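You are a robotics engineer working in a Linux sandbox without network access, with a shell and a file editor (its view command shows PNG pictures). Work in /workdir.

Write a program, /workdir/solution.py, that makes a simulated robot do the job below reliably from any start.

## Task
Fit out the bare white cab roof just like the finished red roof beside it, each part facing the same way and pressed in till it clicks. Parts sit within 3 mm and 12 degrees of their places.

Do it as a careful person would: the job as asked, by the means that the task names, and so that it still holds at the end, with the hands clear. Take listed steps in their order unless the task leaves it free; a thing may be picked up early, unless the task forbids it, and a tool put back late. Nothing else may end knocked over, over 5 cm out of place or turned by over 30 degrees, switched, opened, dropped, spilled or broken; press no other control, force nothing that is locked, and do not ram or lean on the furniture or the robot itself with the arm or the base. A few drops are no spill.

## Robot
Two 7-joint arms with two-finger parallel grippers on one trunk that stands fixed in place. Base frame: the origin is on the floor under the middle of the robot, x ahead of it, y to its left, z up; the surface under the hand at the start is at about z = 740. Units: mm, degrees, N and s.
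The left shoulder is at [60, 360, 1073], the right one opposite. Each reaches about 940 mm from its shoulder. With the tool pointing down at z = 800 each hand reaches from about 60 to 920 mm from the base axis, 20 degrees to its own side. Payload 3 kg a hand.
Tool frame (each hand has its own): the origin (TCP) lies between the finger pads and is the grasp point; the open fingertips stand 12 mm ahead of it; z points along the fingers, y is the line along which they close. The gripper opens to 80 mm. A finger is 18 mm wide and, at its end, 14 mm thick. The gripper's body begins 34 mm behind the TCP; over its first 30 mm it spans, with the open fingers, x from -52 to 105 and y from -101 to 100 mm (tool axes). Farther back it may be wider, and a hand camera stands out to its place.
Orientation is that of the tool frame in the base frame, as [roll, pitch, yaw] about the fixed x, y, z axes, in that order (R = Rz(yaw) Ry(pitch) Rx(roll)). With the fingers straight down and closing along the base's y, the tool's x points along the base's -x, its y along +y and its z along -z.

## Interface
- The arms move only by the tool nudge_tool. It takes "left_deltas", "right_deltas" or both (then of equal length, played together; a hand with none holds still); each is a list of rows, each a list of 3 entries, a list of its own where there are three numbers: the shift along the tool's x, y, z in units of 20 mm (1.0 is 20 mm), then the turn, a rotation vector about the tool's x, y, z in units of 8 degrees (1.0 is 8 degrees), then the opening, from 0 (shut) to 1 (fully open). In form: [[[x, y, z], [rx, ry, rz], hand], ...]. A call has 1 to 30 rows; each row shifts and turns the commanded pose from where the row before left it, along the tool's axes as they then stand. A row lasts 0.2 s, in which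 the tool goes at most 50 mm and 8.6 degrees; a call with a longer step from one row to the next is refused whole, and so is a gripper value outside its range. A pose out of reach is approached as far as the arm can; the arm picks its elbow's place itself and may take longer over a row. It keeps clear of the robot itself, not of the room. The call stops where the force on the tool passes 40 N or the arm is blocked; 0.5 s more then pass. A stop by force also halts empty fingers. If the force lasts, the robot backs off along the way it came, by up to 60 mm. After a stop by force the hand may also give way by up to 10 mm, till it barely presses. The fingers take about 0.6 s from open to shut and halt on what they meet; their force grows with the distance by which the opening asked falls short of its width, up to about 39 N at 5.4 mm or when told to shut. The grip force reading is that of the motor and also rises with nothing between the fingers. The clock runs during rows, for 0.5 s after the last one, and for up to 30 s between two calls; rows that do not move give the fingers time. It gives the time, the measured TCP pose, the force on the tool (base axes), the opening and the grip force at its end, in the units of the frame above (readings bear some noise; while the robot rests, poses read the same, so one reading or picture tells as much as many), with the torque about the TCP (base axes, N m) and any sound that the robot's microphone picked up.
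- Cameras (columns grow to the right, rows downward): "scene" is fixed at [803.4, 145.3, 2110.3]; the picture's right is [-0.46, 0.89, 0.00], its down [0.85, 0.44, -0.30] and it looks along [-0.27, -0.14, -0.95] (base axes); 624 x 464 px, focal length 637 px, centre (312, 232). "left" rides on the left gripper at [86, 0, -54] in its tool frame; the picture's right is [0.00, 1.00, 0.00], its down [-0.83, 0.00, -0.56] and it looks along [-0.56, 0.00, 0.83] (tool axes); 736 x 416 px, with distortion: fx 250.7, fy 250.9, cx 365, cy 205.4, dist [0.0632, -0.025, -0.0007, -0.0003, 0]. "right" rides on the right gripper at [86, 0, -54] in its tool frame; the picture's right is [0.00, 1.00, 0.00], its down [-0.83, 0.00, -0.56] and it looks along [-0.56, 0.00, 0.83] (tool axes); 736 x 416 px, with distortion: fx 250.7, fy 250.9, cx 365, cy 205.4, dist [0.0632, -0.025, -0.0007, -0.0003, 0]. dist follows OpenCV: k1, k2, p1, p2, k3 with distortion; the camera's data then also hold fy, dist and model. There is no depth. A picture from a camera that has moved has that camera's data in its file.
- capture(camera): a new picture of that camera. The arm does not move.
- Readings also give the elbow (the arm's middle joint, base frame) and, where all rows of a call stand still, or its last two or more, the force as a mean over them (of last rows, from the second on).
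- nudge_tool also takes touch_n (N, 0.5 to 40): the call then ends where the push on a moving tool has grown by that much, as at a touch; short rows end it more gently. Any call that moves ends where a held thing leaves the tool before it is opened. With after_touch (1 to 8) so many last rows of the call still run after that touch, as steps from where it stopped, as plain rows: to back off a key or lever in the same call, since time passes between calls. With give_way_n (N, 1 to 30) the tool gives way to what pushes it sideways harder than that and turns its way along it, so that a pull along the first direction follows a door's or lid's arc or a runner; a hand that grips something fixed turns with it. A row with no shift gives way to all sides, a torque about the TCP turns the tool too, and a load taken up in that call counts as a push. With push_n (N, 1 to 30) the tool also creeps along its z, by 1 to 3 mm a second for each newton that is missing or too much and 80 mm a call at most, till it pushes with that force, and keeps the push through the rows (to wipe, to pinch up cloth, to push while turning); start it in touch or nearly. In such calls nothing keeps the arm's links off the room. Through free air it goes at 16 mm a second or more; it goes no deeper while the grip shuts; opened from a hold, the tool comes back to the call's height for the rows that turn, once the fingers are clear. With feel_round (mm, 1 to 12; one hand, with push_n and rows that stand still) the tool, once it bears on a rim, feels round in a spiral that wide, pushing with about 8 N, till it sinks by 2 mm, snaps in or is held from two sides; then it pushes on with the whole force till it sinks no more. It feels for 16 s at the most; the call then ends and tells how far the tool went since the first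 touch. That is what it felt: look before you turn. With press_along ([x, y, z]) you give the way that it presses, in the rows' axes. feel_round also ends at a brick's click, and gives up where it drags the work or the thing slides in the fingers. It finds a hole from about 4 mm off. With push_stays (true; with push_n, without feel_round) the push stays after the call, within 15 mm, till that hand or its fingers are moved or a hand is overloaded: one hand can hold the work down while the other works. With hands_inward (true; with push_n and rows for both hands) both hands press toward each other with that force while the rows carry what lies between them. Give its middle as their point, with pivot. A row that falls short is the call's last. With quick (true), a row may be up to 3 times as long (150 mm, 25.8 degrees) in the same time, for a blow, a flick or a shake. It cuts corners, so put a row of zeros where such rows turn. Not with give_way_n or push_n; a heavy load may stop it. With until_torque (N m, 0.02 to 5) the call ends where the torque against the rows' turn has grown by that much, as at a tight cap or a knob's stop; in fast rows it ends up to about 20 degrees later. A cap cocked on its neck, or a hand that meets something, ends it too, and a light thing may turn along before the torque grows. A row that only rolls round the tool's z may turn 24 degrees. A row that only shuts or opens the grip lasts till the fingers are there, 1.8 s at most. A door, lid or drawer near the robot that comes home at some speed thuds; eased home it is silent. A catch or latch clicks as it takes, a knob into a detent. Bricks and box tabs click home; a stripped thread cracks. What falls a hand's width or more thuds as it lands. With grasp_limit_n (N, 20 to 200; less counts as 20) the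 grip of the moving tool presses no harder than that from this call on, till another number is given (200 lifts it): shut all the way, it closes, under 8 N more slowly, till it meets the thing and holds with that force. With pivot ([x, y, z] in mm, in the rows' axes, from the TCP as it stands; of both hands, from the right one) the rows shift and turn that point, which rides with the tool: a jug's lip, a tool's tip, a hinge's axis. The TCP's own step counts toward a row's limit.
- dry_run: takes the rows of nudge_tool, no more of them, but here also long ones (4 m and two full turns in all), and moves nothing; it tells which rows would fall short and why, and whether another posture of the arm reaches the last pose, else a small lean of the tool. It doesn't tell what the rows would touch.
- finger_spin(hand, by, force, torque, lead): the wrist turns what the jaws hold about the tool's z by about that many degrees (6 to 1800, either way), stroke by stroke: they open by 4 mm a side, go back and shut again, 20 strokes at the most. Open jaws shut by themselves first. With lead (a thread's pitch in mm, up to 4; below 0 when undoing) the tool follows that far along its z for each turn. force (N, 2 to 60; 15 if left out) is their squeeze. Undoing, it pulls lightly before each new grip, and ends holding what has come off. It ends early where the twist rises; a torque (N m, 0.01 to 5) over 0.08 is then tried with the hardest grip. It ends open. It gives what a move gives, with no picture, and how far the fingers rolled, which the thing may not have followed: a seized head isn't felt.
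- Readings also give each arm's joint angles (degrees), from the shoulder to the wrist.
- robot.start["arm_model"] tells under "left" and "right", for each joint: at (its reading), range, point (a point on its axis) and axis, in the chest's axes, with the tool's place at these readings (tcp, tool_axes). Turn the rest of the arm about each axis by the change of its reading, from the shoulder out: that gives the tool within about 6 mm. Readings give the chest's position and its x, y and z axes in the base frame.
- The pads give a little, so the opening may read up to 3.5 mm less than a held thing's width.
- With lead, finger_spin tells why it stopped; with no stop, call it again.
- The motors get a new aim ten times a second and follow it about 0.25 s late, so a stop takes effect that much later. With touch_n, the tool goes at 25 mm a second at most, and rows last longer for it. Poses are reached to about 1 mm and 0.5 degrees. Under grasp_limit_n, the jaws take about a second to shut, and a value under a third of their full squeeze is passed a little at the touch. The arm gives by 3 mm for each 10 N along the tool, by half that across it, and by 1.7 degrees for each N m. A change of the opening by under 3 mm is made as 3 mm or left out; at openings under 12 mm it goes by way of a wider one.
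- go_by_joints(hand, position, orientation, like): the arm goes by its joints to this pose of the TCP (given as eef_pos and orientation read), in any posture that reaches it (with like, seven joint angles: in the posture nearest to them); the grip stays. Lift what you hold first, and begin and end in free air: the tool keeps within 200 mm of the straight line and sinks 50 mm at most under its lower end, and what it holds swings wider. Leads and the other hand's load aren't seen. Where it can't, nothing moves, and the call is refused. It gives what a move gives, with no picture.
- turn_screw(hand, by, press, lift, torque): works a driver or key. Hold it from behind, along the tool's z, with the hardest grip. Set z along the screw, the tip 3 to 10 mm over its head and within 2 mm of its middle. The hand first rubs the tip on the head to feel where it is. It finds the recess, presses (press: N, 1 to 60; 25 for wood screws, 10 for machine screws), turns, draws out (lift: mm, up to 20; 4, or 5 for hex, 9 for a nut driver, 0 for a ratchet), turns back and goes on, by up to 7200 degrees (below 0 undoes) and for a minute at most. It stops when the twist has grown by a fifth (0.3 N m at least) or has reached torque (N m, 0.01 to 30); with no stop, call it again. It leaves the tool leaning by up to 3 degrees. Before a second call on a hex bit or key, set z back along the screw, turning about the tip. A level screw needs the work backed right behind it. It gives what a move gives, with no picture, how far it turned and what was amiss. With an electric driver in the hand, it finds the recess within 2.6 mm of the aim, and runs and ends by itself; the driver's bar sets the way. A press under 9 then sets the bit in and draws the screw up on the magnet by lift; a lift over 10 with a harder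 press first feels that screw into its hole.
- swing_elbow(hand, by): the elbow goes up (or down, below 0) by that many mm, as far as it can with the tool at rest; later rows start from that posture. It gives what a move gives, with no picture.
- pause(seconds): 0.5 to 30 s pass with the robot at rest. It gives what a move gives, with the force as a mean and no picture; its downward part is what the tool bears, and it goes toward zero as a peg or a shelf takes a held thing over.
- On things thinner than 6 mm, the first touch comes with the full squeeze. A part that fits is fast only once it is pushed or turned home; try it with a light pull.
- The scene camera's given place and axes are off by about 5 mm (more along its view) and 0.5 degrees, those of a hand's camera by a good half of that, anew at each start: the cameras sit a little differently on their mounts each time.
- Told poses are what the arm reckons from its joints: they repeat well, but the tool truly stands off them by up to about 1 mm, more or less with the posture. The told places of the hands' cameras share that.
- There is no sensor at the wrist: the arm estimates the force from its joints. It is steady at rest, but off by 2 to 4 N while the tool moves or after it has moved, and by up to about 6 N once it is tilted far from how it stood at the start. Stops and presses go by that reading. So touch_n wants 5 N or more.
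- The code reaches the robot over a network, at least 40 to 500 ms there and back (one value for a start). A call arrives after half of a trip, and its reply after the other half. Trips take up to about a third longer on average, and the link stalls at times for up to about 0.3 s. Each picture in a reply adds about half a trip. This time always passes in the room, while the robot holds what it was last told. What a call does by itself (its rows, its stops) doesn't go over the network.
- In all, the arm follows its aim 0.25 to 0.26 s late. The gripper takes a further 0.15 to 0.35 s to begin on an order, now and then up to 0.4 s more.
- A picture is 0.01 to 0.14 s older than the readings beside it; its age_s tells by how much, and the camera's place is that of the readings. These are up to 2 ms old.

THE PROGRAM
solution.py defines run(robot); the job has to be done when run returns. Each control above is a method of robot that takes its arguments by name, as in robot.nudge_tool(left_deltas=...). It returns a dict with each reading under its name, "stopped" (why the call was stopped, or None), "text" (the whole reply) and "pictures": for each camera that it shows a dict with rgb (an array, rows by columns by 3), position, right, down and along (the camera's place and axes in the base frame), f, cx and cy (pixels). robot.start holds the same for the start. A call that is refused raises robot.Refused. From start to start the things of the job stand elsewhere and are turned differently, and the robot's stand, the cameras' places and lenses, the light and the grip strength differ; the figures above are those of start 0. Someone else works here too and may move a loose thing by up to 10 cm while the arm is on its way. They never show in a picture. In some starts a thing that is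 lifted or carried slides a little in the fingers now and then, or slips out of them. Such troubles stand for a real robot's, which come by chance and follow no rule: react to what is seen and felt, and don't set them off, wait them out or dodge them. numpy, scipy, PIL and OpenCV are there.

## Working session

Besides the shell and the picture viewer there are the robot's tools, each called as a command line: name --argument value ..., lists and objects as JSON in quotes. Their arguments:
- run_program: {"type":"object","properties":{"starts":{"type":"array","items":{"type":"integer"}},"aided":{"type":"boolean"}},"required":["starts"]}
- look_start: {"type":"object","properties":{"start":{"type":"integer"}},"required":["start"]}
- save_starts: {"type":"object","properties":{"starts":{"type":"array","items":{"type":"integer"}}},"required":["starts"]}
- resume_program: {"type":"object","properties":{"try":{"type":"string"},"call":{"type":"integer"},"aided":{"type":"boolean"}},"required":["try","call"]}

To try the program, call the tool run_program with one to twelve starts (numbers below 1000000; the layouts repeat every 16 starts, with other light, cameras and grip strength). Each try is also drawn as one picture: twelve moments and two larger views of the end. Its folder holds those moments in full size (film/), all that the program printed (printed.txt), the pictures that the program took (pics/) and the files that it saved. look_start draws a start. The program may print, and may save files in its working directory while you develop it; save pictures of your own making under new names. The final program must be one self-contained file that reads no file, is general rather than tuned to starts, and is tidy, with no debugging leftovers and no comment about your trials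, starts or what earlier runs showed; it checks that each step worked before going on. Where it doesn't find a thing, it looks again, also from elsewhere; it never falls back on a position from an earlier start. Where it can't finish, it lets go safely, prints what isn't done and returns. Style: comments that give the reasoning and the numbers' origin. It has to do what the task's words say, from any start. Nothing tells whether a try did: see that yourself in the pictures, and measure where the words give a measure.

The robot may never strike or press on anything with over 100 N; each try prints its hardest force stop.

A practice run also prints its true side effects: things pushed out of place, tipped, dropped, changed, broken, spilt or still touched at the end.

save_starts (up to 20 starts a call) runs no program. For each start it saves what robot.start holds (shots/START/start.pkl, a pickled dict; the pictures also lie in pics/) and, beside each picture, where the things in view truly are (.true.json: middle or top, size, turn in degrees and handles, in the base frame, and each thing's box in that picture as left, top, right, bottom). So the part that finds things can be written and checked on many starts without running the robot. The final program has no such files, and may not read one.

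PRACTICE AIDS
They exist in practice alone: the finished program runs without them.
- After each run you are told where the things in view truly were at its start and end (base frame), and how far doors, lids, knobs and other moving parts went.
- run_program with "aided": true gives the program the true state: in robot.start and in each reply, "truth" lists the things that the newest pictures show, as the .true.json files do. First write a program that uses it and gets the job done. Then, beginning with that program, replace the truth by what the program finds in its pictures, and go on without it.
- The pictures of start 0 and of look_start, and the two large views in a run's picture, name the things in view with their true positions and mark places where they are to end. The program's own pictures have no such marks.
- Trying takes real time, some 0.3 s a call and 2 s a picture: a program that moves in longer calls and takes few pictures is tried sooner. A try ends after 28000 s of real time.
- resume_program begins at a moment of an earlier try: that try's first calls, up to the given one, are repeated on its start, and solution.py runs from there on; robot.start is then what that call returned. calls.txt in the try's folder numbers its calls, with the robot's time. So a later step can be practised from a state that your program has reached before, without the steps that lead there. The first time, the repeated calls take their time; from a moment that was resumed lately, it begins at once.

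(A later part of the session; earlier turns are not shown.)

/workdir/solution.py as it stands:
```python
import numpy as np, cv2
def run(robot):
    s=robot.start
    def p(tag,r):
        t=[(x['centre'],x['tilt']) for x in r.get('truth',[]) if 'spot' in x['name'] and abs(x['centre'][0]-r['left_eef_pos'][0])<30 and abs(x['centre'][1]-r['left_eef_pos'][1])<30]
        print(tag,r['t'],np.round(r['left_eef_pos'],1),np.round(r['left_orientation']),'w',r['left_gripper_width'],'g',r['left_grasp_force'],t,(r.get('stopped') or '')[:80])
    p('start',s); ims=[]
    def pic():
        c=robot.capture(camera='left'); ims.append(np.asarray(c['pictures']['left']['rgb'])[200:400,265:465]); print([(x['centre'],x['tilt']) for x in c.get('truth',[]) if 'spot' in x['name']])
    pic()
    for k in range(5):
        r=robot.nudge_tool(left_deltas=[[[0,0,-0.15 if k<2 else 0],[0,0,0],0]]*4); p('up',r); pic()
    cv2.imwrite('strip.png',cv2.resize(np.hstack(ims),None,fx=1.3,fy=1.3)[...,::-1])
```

View /workdir/v/a.png

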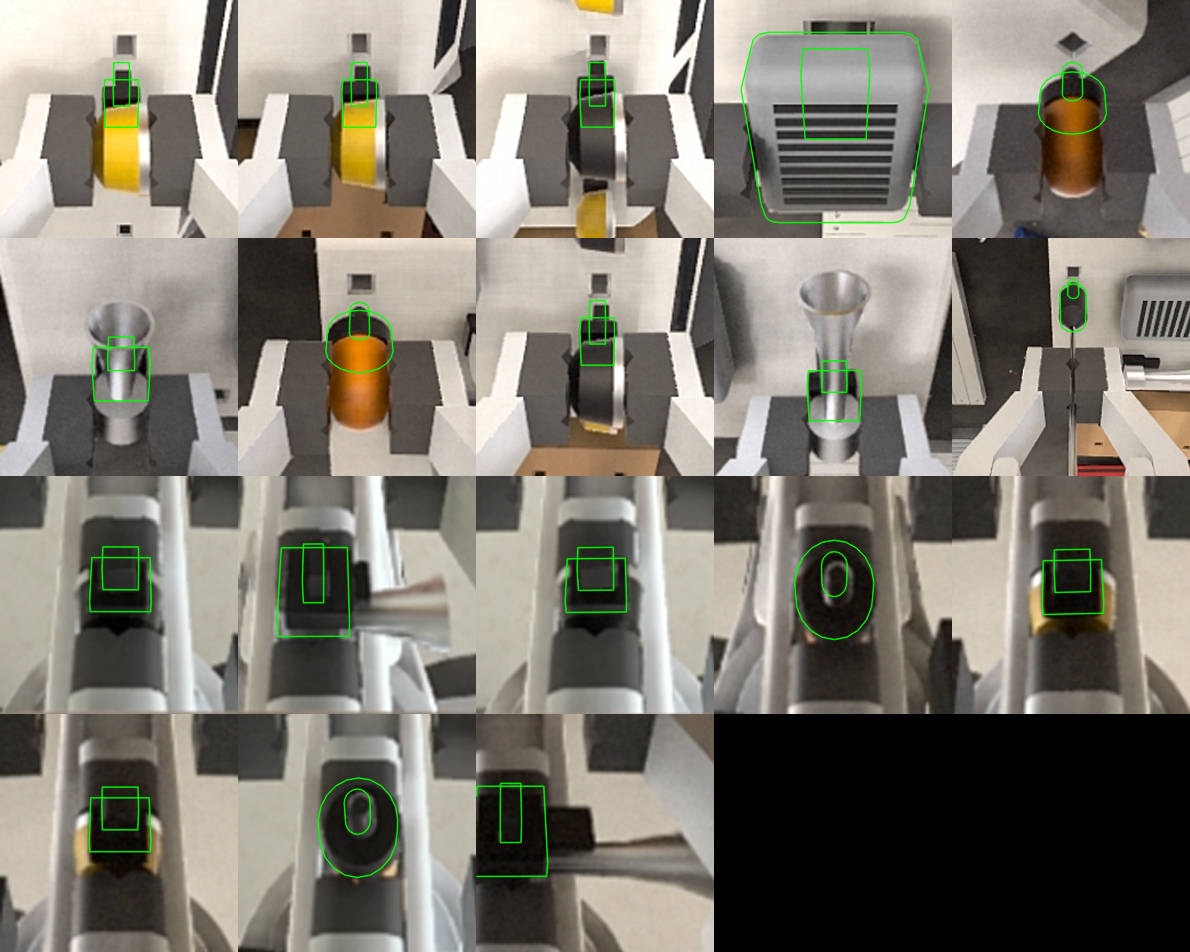

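```bash
cd /workdir; ls; wc -l src/*.py; cat dev/mk.sh; cat dev/wrap.py; cat dev/n.sh
```

```text
__pycache__
dev
pics
runs
shots
solution.py
src
start0
v
   84 src/a_geometry.py
  213 src/b_models.py
  292 src/c_views.py
  151 src/d_finding.py
  190 src/e_arms.py
  177 src/f_scene.py
  232 src/g_plans.py
  295 src/h_job.py
 1634 total
# usage: mk.sh [drops] [p] [seed]
cd /workdir; (cat src/*.py; echo; echo; echo "DROPS=${1:-0}; DROP_P=${2:-0}; SEED=${3:-0}; NODROP=['cooler']"; cat dev/wrap.py) > solution.py; python3 -m py_compile solution.py


# ---- dev wrapper
import pickle, time, traceback
np.set_printoptions(precision=2, suppress=True, linewidth=200)
LOG=[]; TRUTH=[]; JOB=[]; NOTES=open('notes.txt','w')
def NOTE(*a):
    s='%5.0f '%JOB[0].arms.reply['t']+' '.join(str(x) for x in a).replace('np.float64','').replace('np.float32','')
    NOTES.write(s+'\n'); NOTES.flush(); LOG.append(('note',s))
def TRUE(kind,near):
    nm={'ye':'spot lamp','bl':'spot lamp','sh':'short','lo':'long','co':'cooler','be':'beacon','ae':'aerial'}[kind.name[:2]]
    c=[t for t in TRUTH if nm in t['name']]
    if not c: return None
    t=min(c,key=lambda t:norm(np.array(t['centre'])-near))
    return t
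def TRUEC(kind,near):
    t=TRUE(kind,near); return t and (np.array(t['centre'])-near).round(1)
def PEEK(tag,cam,holder):
    A=JOB[0].arms; LOG.append(('note','peek '+tag)); A.look(cam); kind,held=holder.holds
    LOG.append(('held',tag,holder.name,kind.name,held,A.pose(holder)))
    t=TRUE(kind,apply(A.pose(holder)@held,kind.middle))
    if t: NOTE('   in hand',tag,(apply(inv(A.pose(holder)),t['centre'])-apply(held,kind.middle)).round(1),'tilt',t.get('tilt'),'yaw',t.get('yaw'),'w %.1f'%A.width(holder))
class Spy:
    def __init__(s,r): s.r=r; s.start=r.start; s.Refused=r.Refused; s.drops=0; s.last=0; s.rng=np.random.default_rng(int(abs(r.start["left_eef_pos"][0])*10)+SEED)
    def capture(s,camera):
        r=s.r.capture(camera=camera); A=JOB[0].arms
        new=r.get('truth',[]); names={t['name'] for t in new}
        if A.reply['t']-s.last>9: TRUTH[:]=[]
        s.last=A.reply['t']; TRUTH[:]=new+[t for t in TRUTH if not any(u['name']==t['name'] and norm(np.array(u['centre'])-t['centre'])<8 for u in new) and not any(h.holds for h in A.hands)]
        h=A.left if camera=='left' else A.right
        pic=dict(r['pictures'][camera]); pic['rgb']=cv2.imencode('.png',np.asarray(pic['rgb']))[1]
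        LOG.append(('pic',camera,pic,A.pose(h),A.width(h),h.mount.copy(),r.get('truth'),A.reply['t']))
        return r
    def nudge_tool(s,**k):
        A=JOB[0].arms
        for h in A.hands:
            key=h.name+'_deltas'
            if h.holds and key in k and len(k)==1 and A.pose(h)[2,3]>845 and s.drops<DROPS and h.holds[0].name not in NODROP and s.rng.random()<DROP_P:
                s.drops+=1; o=min(1,(A.width(h)+12)/80)
                NOTE('INJECT DROP',h.holds[0].name,h.name,A.pose(h)[:3,3].round())
                s.r.nudge_tool(**{key:[[a,b,o] for a,b,_ in k[key]]}); k={key:[[[0,0,0],[0,0,0],0]]*3}
        r=s.r.nudge_tool(**k)
        for l in r['text'].split('\n'):
            if l.startswith(('heard','stopped')) and 'as much as was asked' not in l and 'sank and bears' not in l or 'out of reach' in l or 'slid' in l or 'slip' in l: NOTES.write('      ## %.0f '%r['t']+l[:200]+'\n')
        return r
    def go_by_joints(s,**k):
        q=JOB[0].arms.reply[k['hand']+'_joint angles']; r=s.r.go_by_joints(**k); NOTE('by joints',np.round(q).tolist(),np.round(r[k['hand']+'_joint angles']).tolist(),r['stopped']); return r
    def __getattr__(s,n): return getattr(s.r,n)
_Job=Job
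class Job(_Job):
    def __init__(s,r): JOB.append(s); _Job.__init__(s,r)
_run=run
def run(robot):
    t0=time.process_time()
    try: _run(Spy(robot))
    except Exception: NOTES.write(traceback.format_exc()); print(traceback.format_exc()[-200:])
    finally:
        S=JOB[0].scene; print('fitted',len(S.fitted),'t %.0f cpu %.0f'%(JOB[0].arms.reply['t'],time.process_time()-t0))
        NOTES.close(); pickle.dump(LOG,open('log.pkl','wb'))
# short view of notes: n.sh run_start [from] [cols]
grep -v "in hand far\|in hand at\| joints \[\|roof moved\|in hand after\|heard: snap\| pattern \| plan \|hand over short 0.0" /workdir/runs/$1/notes.txt | awk -v t=${2:-0} '($1+0>=t)||($1=="##"&&$2+0>=t)||($1!~/^[0-9#]/)' | sed 's/array//g; s/  */ /g; s/it sank and bears again.*w /w /' | cut -c1-${3:-170}
```

```bash
cd /workdir; cat src/a_geometry.py src/b_models.py src/c_views.py
```

```text
"""Fit out the bare white cab roof like the finished red one beside it.

The hand cameras find both roofs, the two blocks and the loose parts by matching
drawn models against the pictures, and the red roof tells which part goes into
which socket and which way it faces.  A part that lies down cannot be stood up by
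one hand without that hand meeting the table, so one hand lifts it by its peg and
passes it to the other, which takes it by its head and presses it in.

Units are mm, degrees, N and s.  A pose is a 4 x 4 matrix in the base frame.
"""
import copy
import re
from collections import Counter, namedtuple
from functools import cached_property
from itertools import product

import cv2
import numpy as np
from numpy.linalg import inv, norm
from scipy import fft, ndimage
from scipy.optimize import least_squares
from scipy.spatial import ConvexHull
from scipy.spatial.transform import Rotation

# ------------------------------------------------------------------ geometry

X, Y, Z = np.eye(3)


def unit(vector):
    return np.asarray(vector, float) / norm(vector)


def shift(vector):
    pose = np.eye(4)
    pose[:len(vector), 3] = vector
    return pose


def turn(axis, degrees=None):
    """A turn about an axis, or by a rotation vector in degrees."""
    pose = np.eye(4)
    vector = np.asarray(axis, float) if degrees is None else unit(axis) * degrees
    pose[:3, :3] = Rotation.from_rotvec(vector, degrees=True).as_matrix()
    return pose


def frame(origin, z, y):
    """The pose at origin with this z axis and its y axis as near to y as may be."""
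    z = unit(z)
    x = unit(np.cross(y, z))
    pose = shift(origin)
    pose[:3, :3] = np.column_stack([x, np.cross(z, x), z])
    return pose


def swing(start, end):
    """The shortest turn that takes one direction to another."""
    axis = np.cross(start, end)
    return turn(axis if norm(axis) > 1e-9 else X, angle(start, end))


def angle(a, b):
    return np.degrees(np.arccos(np.clip(unit(a) @ unit(b), -1, 1)))


def heading(vector):
    return np.degrees(np.arctan2(vector[1], vector[0]))


def apply(pose, points):
    return np.asarray(points, float) @ pose[:3, :3].T + pose[:3, 3]


def apart(a, b):
    """Distance between two points, seen from above."""
    return norm(np.asarray(a)[:2] - np.asarray(b)[:2])


def downward(yaw=0.0, tilt=0.0):
    """Fingers down, camera toward the robot at yaw 0; tilt raises the camera's side."""
    return turn(Z, yaw) @ turn(Y, 180 + tilt)


# -------------------------------------------------------------------- models
# Every thing is a list of convex pieces.  The sizes were measured in close
# pictures of the hand cameras, to about half a millimetre.

TABLE = 740.0
Piece = namedtuple("Piece", "corners faces colour")  # faces: (corners, normal) of flat sides


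def box(xs, ys, zs, colour="dark"):
    corners = np.array([[x, y, z] for x in xs for y in ys for z in zs], float)
    faces = [(corners[corners[:, k] == side], sign * np.eye(3)[k])
             for k, sides in enumerate((xs, ys, zs)) for side, sign in zip(sides, (-1, 1))]
    return Piece(corners, faces, colour)


def stack(layers, axis, colour, flat_ends=True):
    faces = [(layers[0], -axis), (layers[-1], axis)] if flat_ends else []
    return Piece(np.vstack(layers), faces, colour)


def lathe(axis, centre, rings, colour, flat_ends=True):
    """A round piece from rings of (place along the axis, radius)."""
    angles = np.linspace(0, 2 * np.pi, 20, endpoint=False)[:, None]
    circle = np.cos(angles) * X + np.sin(angles) * np.cross(axis, X)
    layers = [np.array(centre) + place * axis + radius * circle for place, radius in rings]
    return stack(layers, axis, colour, flat_ends)


def slab(layers, colour):
    """A piece with rounded corners from layers of (z, xs, ys, corner radius)."""
    angles = np.radians([a + quarter for quarter in (0, 90, 180, 270) for a in (0, 30, 60, 90)])
    right, back = np.repeat([1, 0, 0, 1], 4), np.repeat([1, 1, 0, 0], 4)
    rings = [np.column_stack([np.where(right, xs[1] - r, xs[0] + r) + r * np.cos(angles),
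                              np.where(back, ys[1] - r, ys[0] + r) + r * np.sin(angles),
                              np.full(16, z)]) for z, xs, ys, r in layers]
    return stack(rings, Z, colour)


def mark(corners, normal):
    """A flat dark patch on the side of a thing."""
    corners = np.array(corners, float)
    return Piece(corners, [(corners, unit(normal))], "dark")


def moved(pieces, pose):
    return [Piece(apply(pose, piece.corners),
                  [(apply(pose, corners), pose[:3, :3] @ normal) for corners, normal in piece.faces],
                  piece.colour) for piece in pieces]


def corners_of(pieces):
    return np.vstack([piece.corners for piece in pieces])


def surface_of(pieces, spacing):
    """Points all over the pieces, about that far apart."""
    points = []
    for piece in pieces:
        if len(piece.faces) != 1:
            for a, b, c in piece.corners[ConvexHull(piece.corners).simplices]:
                count = int(max(norm(a - b), norm(b - c), norm(c - a)) / spacing) + 1
                i, j = np.tril_indices(count + 1)
                points.append(a + np.outer(i / count, b - a) + np.outer(j / count, c - b))
    points = np.vstack(points)
    return points[np.unique(np.round(points / spacing), axis=0, return_index=True)[1]]


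# A part's own frame has its origin where it sits on the roof, z up and its front
# toward -y.  Its first piece is its peg.
PEG_LENGTH = 8.0
FLAT_PEG = box((-3.5, 3.5), (-2, 2), (-PEG_LENGTH, 0))
ROUND_PEG = lathe(Z, (0, 0, 0), [(-PEG_LENGTH, 2.5), (0, 2.5)], "dark")


def lamp_pieces(colour):
    axis = (0, 0, 13)
    housing = lathe(Y, axis, [(-3.8, 8.6), (3, 8)], colour)
    back = lathe(Y, axis, [(3, 8), (5, 5.5), (6.5, 2.5)], colour)
    return [FLAT_PEG, box((-6, 6), (-4, 4), (0, 4.3)),
            lathe(Y, axis, [(-6.5, 6), (-5.5, 9), (-3.8, 9)], "chrome"),
            housing._replace(corners=np.vstack([housing.corners, back.corners]))]


def horn_pieces(length, tab):
    axis, mouth = (0, 0, 12), 7 - length
    flare = [(mouth + (-4 - mouth) * share, radius)
             for share, radius in ((0, 7), (0.2, 5), (0.5, 3.5), (1, 2.4))]
    return [FLAT_PEG, box((-7, 7), (-7, 7), (0, 5.5)), box((-4, 4), (-tab, -7), (0, 3)),
            lathe(Y, axis, [(-4, 6), (6, 6)], "light"),
            *[lathe(Y, axis, flare[k:k + 2], "light", False) for k in range(3)]]


BEACON_PIECES = [ROUND_PEG, lathe(Z, (0, 0, 0), [(0, 8), (5.5, 8)], "dark"),
                 lathe(Z, (0, 0, 0), [(5.5, 7), (17, 6.8), (20.5, 5), (23, 1.5)], "orange", False)]
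AERIAL_PIECES = [ROUND_PEG, lathe(Z, (0, 0, 0), [(0, 6), (18, 5)], "dark"),
                 lathe(Z, (0, 0, 0), [(18, 1.2), (72, 1.2)], "chrome", False),
                 lathe(Z, (0, 0, 0), [(72, 2.2), (78, 2.2)], "dark", False)]
COOLER_PIECES = [box((-7.8, 7.8), (-11.8, 11.8), (-PEG_LENGTH, 0)),
                 slab([(0, (-18, 18), (-24, 24), 4), (12, (-18, 18), (-24, 24), 4),
                       (15, (-16.5, 16.5), (-22.5, 22.5), 3)], "light"),
                 *[mark([(x, 4.03 * slot + y, 15) for x in (-12, 12) for y in (-1.1, 1.1)], Z)
                   for slot in range(-4, 5)]]


class Kind:
    """A sort of part.

    colour   what sets it off from the table
    socket   the sort of socket that takes it
    alike    the turns about z that leave its look and its peg unchanged
    rests    the directions, in its own frame, that point down when it is laid out
    falls    further such directions after a fall
    grip     height of the TCP over its seat when a hand has it by the head
    widths   what the jaws then hold across x and across y; 0 where they would not hold
    """

    def __init__(self, name, pieces, colour, socket, alike, rests, falls, grip, widths):
        self.name, self.pieces, self.colour, self.socket = name, pieces, colour, socket
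        self.alike, self.rests, self.falls, self.widths = alike, rests, falls, widths
        corners = corners_of(pieces)
        self.middle = (corners.min(0) + corners.max(0)) / 2
        self.surface = surface_of(pieces, 1.0)
        # Its pose in the frame of a tool that has it by the head, the camera on either side.
        # On the tall, round parts the tool may also lean, which adds 40 mm to the arm's reach.
        leans = (0, -12, 12) if socket == "small" else (0,)
        self.holds = [inv(shift(grip * Z) @ downward(jaws + flip, lean))
                      for jaws, width in zip((90, 0), widths) if width for flip in (0, 180) for lean in leans]

    def width(self, hold):
        return abs(hold[1, :2]) @ self.widths

    def lying(self, down):
        """Its pose when it rests that way on z = 0, its middle over the origin."""
        pose = swing(down, -Z) @ shift(-self.middle)
        return shift([0, 0, -apply(pose, corners_of(self.pieces))[:, 2].min()]) @ pose

    def placings(self, holes, fallen):
        """The poses to try for it at the origin, in turns that move its ends by 3.5 mm."""
        rests = [self.lying(down) for down in self.rests + (self.falls if fallen else [])]
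        rests += [shift(-self.middle[:2])] if holes else []
        poses = []
        for rest in rests:
            radius = norm(apply(rest, self.surface)[:, :2], axis=1).max()
            is_round = self.socket == "small" and abs(rest[2, 2]) > 0.99
            yaws = np.linspace(0, 360, 1 if is_round else int(2 * np.pi * radius / 3.5), endpoint=False)
            poses += [turn(Z, yaw) @ rest for yaw in yaws]
        return poses


# The rests after a fall are the stable faces of each model's convex hull.
LAMP = dict(socket="flat", alike=(0,), grip=16, widths=(0, 13),
            rests=[-Y], falls=[(0, 1, -0.22), (1, 0.15, -0.15), (-1, 0.15, -0.15), -Z])
HORN = dict(colour="light", socket="flat", alike=(0,), rests=[X, -X], grip=19, widths=(12, 0))
ROUND = dict(socket="small", alike=range(0, 360, 45))
KINDS = [
    Kind("yellow lamp", lamp_pieces("yellow"), "yellow", **LAMP),
    Kind("black lamp", lamp_pieces("dark"), None, **LAMP),
    Kind("short horn", horn_pieces(33, 10.5), falls=[(0, -0.48, -0.88), Y], **HORN),
    Kind("long horn", horn_pieces(49, 16.5), falls=[(0, -0.31, -0.95)], **HORN),
    Kind("cooler", COOLER_PIECES, "light", "large", (0, 180), rests=[-Z], falls=[X, (0.62, 0, -0.79)],
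         grip=15, widths=(36, 48)),
    Kind("beacon", BEACON_PIECES, "orange", rests=[(1, 0, 0.1)], falls=[-Z], grip=19, widths=(14, 0), **ROUND),
    Kind("aerial", AERIAL_PIECES, None, rests=[], falls=[(1, 0, 0.05), -Z], grip=47, widths=(2.4, 0), **ROUND),
]

# A roof's frame has its origin in the middle of its top and its windscreen toward -y.
ROOF_TOP = TABLE + 40
SOCKET_SIZES = {"flat": (8.8, 5.7), "large": (17.4, 25.2), "small": (6.8, 6.8)}
SOCKETS = [((x, y, 0), sort) for x, y, sort in [
    (-51, -34.5, "flat"), (-17, -34.5, "flat"), (17, -34.5, "flat"), (51, -34.5, "flat"),
    (-51, 33.4, "flat"), (51, 33.4, "flat"), (0, 21.3, "large"),
    (-68, 71.2, "small"), (17, 71.2, "small"), (68, 71.2, "small")]]


def roof_pieces(colour):
    """The body, the visor under the windscreen, and the windscreen's two panes."""
    body = slab([(-40, (-88, 88), (-70, 84), 1), (-24, (-88, 88), (-70, 84), 1),
                 (0, (-84.5, 84.5), (-47, 84), 1)], colour)
    panes = [mark([(side * x, y, z) for x in (6, 68) for y, z in ((-58, -9), (-67, -20))], Z - Y)
             for side in (-1, 1)]
    return [body, box((-76, 76), (-83.5, -70), (-29, -26)), *panes]


ROOF_SURFACE = surface_of(roof_pieces("light"), 2.0)
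BLOCK_TOP = TABLE + 18
BLOCK_PIECES = [box((-43.5, 43.5), (-66, 66), (-18, 0), "tan")]
BLOCK_SURFACE = surface_of(BLOCK_PIECES, 2.0)


def finger_pieces(opening):
    """Both fingers in the tool frame: 14 thick at the pad, 25 from 22 behind the TCP."""
    pieces = []
    for side in (-1, 1):
        for rows in ([(12, 9, 0, 14), (-6, 9, 0, 14)],
                     [(-6, 10.5, 0, 15), (-22, 10.5, 10, 25), (-34, 10.5, 10, 25)]):
            corners = [[x, side * (opening / 2 + y), z]
                       for z, half, *ys in rows for x in (-half, half) for y in ys]
            pieces.append(Piece(np.array(corners, float), [], "light"))
    return pieces


def hand_boxes(opening):
    """The room a hand needs as it advances: rows of (least x, most x, most |y|, most z).

    The pads, three steps of the widening fingers, the palm, the box opposite the camera,
    the camera, its bracket, the palm's thick back, the wrist.  Found by touching a knob.
    """
    half = opening / 2
    return np.array([(-9, 9, half + 14, 12), (-10.5, 10.5, half + 18, -6), (-10.5, 10.5, half + 21, -11),
                     (-10.5, 10.5, half + 25, -16), (-18, 18, 102, -33), (-54, 0, 18, -44),
                     (76, 106, 18, -51), (0, 110, 24, -62), (-32, 32, 102, -62), (-48, 48, 48, -105)])


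# ------------------------------------------------------------------ pictures

# The hand camera in the tool frame as the data sheet gives it (x right, y down, z ahead).
CAMERA_MOUNT = frame((86, 0, -54.4), (-0.562, 0, 0.827), (-0.827, 0, -0.562))


def read_pose(reply, hand):
    pose = shift(reply[hand + "_eef_pos"])
    pose[:3, :3] = Rotation.from_euler("xyz", reply[hand + "_orientation"], degrees=True).as_matrix()
    return pose


class View:
    """A picture of a hand camera.  It gains from any later calibration of that hand."""

    def __init__(self, picture, hand, tool, opening):
        self.rgb, self.lens = np.asarray(picture["rgb"]), picture
        self.hand, self.tool = hand, tool
        # The palm fills the last 20 rows; the fingers are masked with 8 px to spare.
        self.clear = np.zeros(self.rgb.shape[:2], np.uint8)
        self.clear[2:-22, 2:-2] = 1
        for piece in moved(finger_pieces(max(opening, 0)), tool):
            self.hide(piece.corners, 8)

    def hide(self, corners, spare):
        outline = cv2.convexHull(self.project(corners).astype(np.int32))
        cv2.fillConvexPoly(self.clear, outline, 0)
        cv2.polylines(self.clear, [outline], True, 0, 2 * spare)

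    def behind(self, solids, height):
        """This view without what the solids hide of a level plane."""
        view = copy.copy(self)
        view.clear = self.clear.copy()
        for points in solids:
            if points[:, 2].max() > height:
                view.hide(np.maximum(points, [-np.inf, -np.inf, height]), 1)
        return view

    @property
    def eye(self):
        return (self.tool @ self.hand.mount)[:3, 3]

    def project(self, points, mount=None):
        local = apply(inv(self.tool @ (self.hand.mount if mount is None else mount)), points)
        # The clip keeps the lens polynomial from folding far points back into the picture.
        depth = np.maximum(local[..., 2], 1e-3)
        x, y = np.clip(local[..., 0] / depth, -1.7, 1.7), np.clip(local[..., 1] / depth, -1.1, 1.1)
        k1, k2, p1, p2, k3 = self.lens["dist"]
        r2 = x * x + y * y
        radial = 1 + r2 * (k1 + r2 * (k2 + r2 * k3))
        u = x * radial + 2 * p1 * x * y + p2 * (r2 + 2 * x * x)
        v = y * radial + p1 * (r2 + 2 * y * y) + 2 * p2 * x * y
        return np.stack([self.lens["f"] * u + self.lens["cx"],
                         self.lens["fy"] * v + self.lens["cy"]], -1)

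    def sample(self, points):
        """Colours at a grid of points, and which of them the camera sees."""
        pixels = self.project(points).astype(np.float32)
        return (cv2.remap(self.rgb, pixels, None, cv2.INTER_CUBIC, borderMode=cv2.BORDER_REPLICATE),
                cv2.remap(self.clear, pixels, None, cv2.INTER_NEAREST))

    def sees(self, points):
        return self.sample(np.reshape(points, (1, -1, 3)))[1].mean()


class Grid:
    """Square cells on the xy plane of a pose, centred on its origin."""

    def __init__(self, pose, half, cell):
        self.pose, self.cell = pose, cell
        self.half = np.ceil(np.broadcast_to(half, 2) / cell).astype(int)
        self.shape = tuple(2 * self.half[::-1] + 1)

    def point(self, column, row):
        x, y = (column - self.half[0]) * self.cell, (row - self.half[1]) * self.cell
        return apply(self.pose, np.stack([x, y, np.zeros_like(x)], -1))

    @cached_property
    def points(self):
        return self.point(*np.indices(self.shape)[::-1])

    def cells(self, points):
        return apply(inv(self.pose), points)[..., :2] / self.cell + self.half


def ramp(values, zero, one):
    return np.clip((values - zero) / (one - zero), 0, 1)


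def colour_share(rgb, colour):
    """How well each pixel fits a colour, from 0 to 1.

    Measured green/red and blue/red: red 0.2, 0.16; orange 0.55, 0.1; yellow 0.78, 0.06;
    tan 0.74, 0.47; greys 1, 1.  Lights and cameras move these by under a tenth.  The
    table and the black parts stay under 75 of 255, all else lies over 110.
    """
    red, green, blue = np.moveaxis(rgb.astype(np.float32) + 1, -1, 0)
    lit = ramp(np.maximum(red, green), 70, 110)
    green, blue = green / red, blue / red
    if colour == "dark":
        return 1 - lit
    if colour == "lit":
        return lit
    if colour == "light":
        return lit * ramp(blue, 0.6, 0.75)
    if colour == "tan":
        return lit * ramp(blue, 0.27, 0.37) * ramp(blue, 0.72, 0.6) * ramp(green, 0.55, 0.65)
    if colour == "red":
        return ramp(red, 50, 80) * ramp(green, 0.45, 0.33)
    if colour == "yellow":
        return lit * ramp(blue, 0.42, 0.28) * ramp(green, 0.56, 0.68)
    if colour == "orange":
        return lit * ramp(blue, 0.42, 0.28) * ramp(green, 0.78, 0.66) * ramp(green, 0.3, 0.4)
    return np.zeros_like(lit)


def gradients(image):
    image = cv2.GaussianBlur(np.log(image + np.float32(20)), (0, 0), 0.7)
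    return [cv2.Sobel(image, cv2.CV_32F, *order, scale=1 / 8) for order in ((1, 0), (0, 1))]


def doubled(gx, gy):
    """Gradients with their angles doubled, which ignores the darker side, and their squares."""
    xx, yy, xy = (a * b if a.ndim == 2 else cv2.transform(a * b, np.full((1, 3), 1 / 3))
                  for a, b in ((gx, gx), (gy, gy), (gx, gy)))
    return np.array([xx - yy, 2 * xy]), xx + yy


def seen_edges(rgb, seen):
    """Edge directions in a picture, of length near 1 on any edge that stands out of the grain.

    In the logarithm the faint outline of a black part on the dark table counts like any
    other.  Soft shadows are wide, gentle slopes, and are taken away as such.
    """
    directions, power = doubled(*[g - cv2.GaussianBlur(np.clip(g, -0.04, 0.04), (0, 0), 3)
                                  for g in gradients(rgb)])
    grain = 2 * np.sqrt(np.median(power[seen > 0])) if seen.any() else 1
    return directions / (power + np.clip(grain, 0.008, 0.04) ** 2)


def drawn_edges(shades):
    """Edge directions in a drawing, thin and of equal weight, their lengths summing to 1."""
    directions, power = doubled(*gradients(shades))
    scale = cv2.dilate(power, np.ones((3, 3))) + 0.08 ** 2
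    return directions / (scale * max((power / scale).sum(), 1))


def evidence(view, grid, colour):
    """What a view shows on a grid: edges, darkness and the colour sought; and where it sees."""
    rgb, seen = view.sample(grid.points)
    layers = [*seen_edges(rgb, seen), colour_share(rgb, "dark") - 0.5, colour_share(rgb, colour) - 0.5]
    return np.float32(layers) * seen, seen


def drawing(pieces, eye, grid):
    """The pieces as seen from eye, thrown onto the grid's plane.

    Returns a picture with another shade for each side, and a map of the pieces.
    """
    shades, labels = np.zeros(grid.shape, np.uint8), np.zeros(grid.shape, np.uint8)
    to_grid = inv(grid.pose)
    source = apply(to_grid, eye)

    def outline(corners):
        local = apply(to_grid, corners)
        flat = source[:2] + (local - source)[:, :2] * source[2] / (source[2] - local[:, 2:])
        return cv2.convexHull(np.round((flat / grid.cell + grid.half) * 16).astype(np.int32))

    # Far pieces are painted first and marks, which have but one face, last.
    for k, piece in sorted(enumerate(pieces), key=lambda item: (
            len(item[1].faces) == 1, -norm(item[1].corners.mean(0) - eye))):
        facing = [face for face in piece.faces if face[1] @ (eye - face[0][0]) > 0]
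        if len(piece.faces) == 1 and not facing:
            continue
        shade, hull = 60 if piece.colour == "dark" else 150, outline(piece.corners)
        cv2.fillConvexPoly(shades, hull, shade, cv2.LINE_AA, 4)
        cv2.fillConvexPoly(labels, hull, k + 1, cv2.LINE_8, 4)
        for corners, normal in facing:
            cv2.fillConvexPoly(shades, outline(corners), shade * (1 + 0.7 * max(normal[2], 0)), cv2.LINE_AA, 4)
    return shades, labels


def template(pieces, eye, grid, colour):
    """Weights for the evidence, and a constant, such that a perfect fit scores 1.

    Edges earn the score.  It is cut by the share of the thing that has the wrong
    colour, and by the share of a rim round it that has its own colour, since a
    thing of this size must end there.
    """
    shades, labels = drawing(pieces, eye, grid)
    colours = np.array([""] + [piece.colour for piece in pieces])
    dark, own = (colours == "dark")[labels], (colours == colour)[labels]
    rim = cv2.dilate(labels, np.ones((9, 9))).astype(bool) & ~cv2.dilate(labels, np.ones((3, 3))).astype(bool)
    # A colour that shows on less than a quarter of the thing counts for less.
    shown = min(4 * own.sum() / np.count_nonzero(labels), 1) ** 2
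    shares = ((dark, 0.9 - 0.6 * shown), (own, 0.6 * shown), (rim, 0.3))
    weights = [mask * weight / max(mask.sum(), 1) for mask, weight in shares]
    layers = [*drawn_edges(shades), weights[0], weights[1] - weights[2]]
    return np.float32(layers), -0.5 * sum(weight.sum() for weight in weights)


class Correlator:
    """Scores a template at every place where it lies wholly within the evidence."""

    def __init__(self, layers):
        self.shape = np.array(layers.shape[1:])
        self.padded = [fft.next_fast_len(length, True) for length in self.shape]
        self.spectrum = fft.rfft2(layers, self.padded)

    def scores(self, weights, constant):
        spectrum = fft.fft(fft.rfft(weights, self.padded[1]), self.padded[0], axis=1)
        rows, columns = self.shape - weights.shape[1:] + 1
        return fft.irfft2((self.spectrum * spectrum.conj()).sum(0), self.padded)[:rows, :columns] + constant


def peak(scores):
    """The best score and its column and row, refined by parabolas through its neighbours."""
    row, column = np.unravel_index(scores.argmax(), scores.shape)
    return scores[row, column], column + vertex(scores[row], column), row + vertex(scores[:, column], row)


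def vertex(values, k):
    if not 0 < k < len(values) - 1:
        return 0.0
    before, at, after = values[k - 1:k + 2]
    return 0.5 * (after - before) / max(2 * at - before - after, 1e-9)


Fit = namedtuple("Fit", "score pose")


def match(views, pieces, colour, plane, poses, reach, cell):
    """For each pose, its best fit in all the views when slid along the plane by up to reach.

    Each view is resampled onto the plane, where sliding a thing merely slides its
    image, so that one drawing and one correlation try every place at once.
    """
    size = max(np.abs(apply(inv(plane) @ pose, corners_of(pieces))).max() for pose in poses)
    tall = max(np.abs(apply(inv(plane) @ pose, corners_of(pieces))[:, 2]).max() for pose in poses)
    small = Grid(plane, size + tall + 6 * cell, cell)
    slides = Grid(plane, reach, cell)
    large = Grid(plane, (small.half + slides.half - 0.5) * cell, cell)
    shown = [(view.eye, Correlator(evidence(view, large, colour)[0])) for view in views]
    fits = []
    for pose in poses:
        placed = moved(pieces, pose)
        scores = [picture.scores(*template(placed, eye, small, colour)) for eye, picture in shown]
        score, column, row = peak(np.mean(scores, 0))
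        fits.append(Fit(score, shift(slides.point(column, row) - plane[:3, 3]) @ pose))
    return fits


def best(fits):
    return max(fits, key=lambda fit: fit.score)


def turned(pose, centre, yaws, axis=Z):
    return [shift(centre) @ turn(axis, yaw) @ shift(-centre) @ pose for yaw in yaws]


def mosaic(views, grid, colour):
    """The mean evidence of the views on a grid; near views that look straight down count most."""
    total, weights = 0, 1e-9
    for view in views:
        layers, seen = evidence(view, grid, colour)
        weight = seen * np.float32(200 / norm(grid.points - view.eye, axis=-1)) ** 6
        total, weights = total + layers * weight, weights + weight
    return total / weights


def scan(mosaics, grid, pieces, colour, poses, count):
    """The best few separate fits in a mosaic.  The poses are for a thing at the origin.

    What also fits in a second, earlier mosaic is not new, and is marked down by as much.
    """
    size = max(np.abs(apply(pose, corners_of(pieces))[:, :2]).max() for pose in poses)
    small = Grid(shift(grid.pose[2, 3] * Z), size + 6 * grid.cell, grid.cell)
    pictures = [Correlator(np.pad(layers, [(0, 0), (small.half[1],) * 2, (small.half[0],) * 2]))
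                for layers in mosaics]
    top, which = np.full(grid.shape, -np.inf), np.zeros(grid.shape, int)
    for k, pose in enumerate(poses):
        weights = template(moved(pieces, pose), 1e5 * Z, small, colour)
        scores, *earlier = [picture.scores(*weights) for picture in pictures]
        scores -= sum(np.maximum(cv2.dilate(each, np.ones((3, 3))), 0) for each in earlier)
        which[scores > top] = k
        top = np.maximum(top, scores)
    rows, columns = np.nonzero(top == ndimage.maximum_filter(top, int(1.5 * size / grid.cell)))
    order = np.argsort(-top[rows, columns])[:count]
    return [Fit(top[row, column], shift(grid.point(column, row)[:2]) @ poses[which[row, column]])
            for row, column in zip(rows[order], columns[order])]
```

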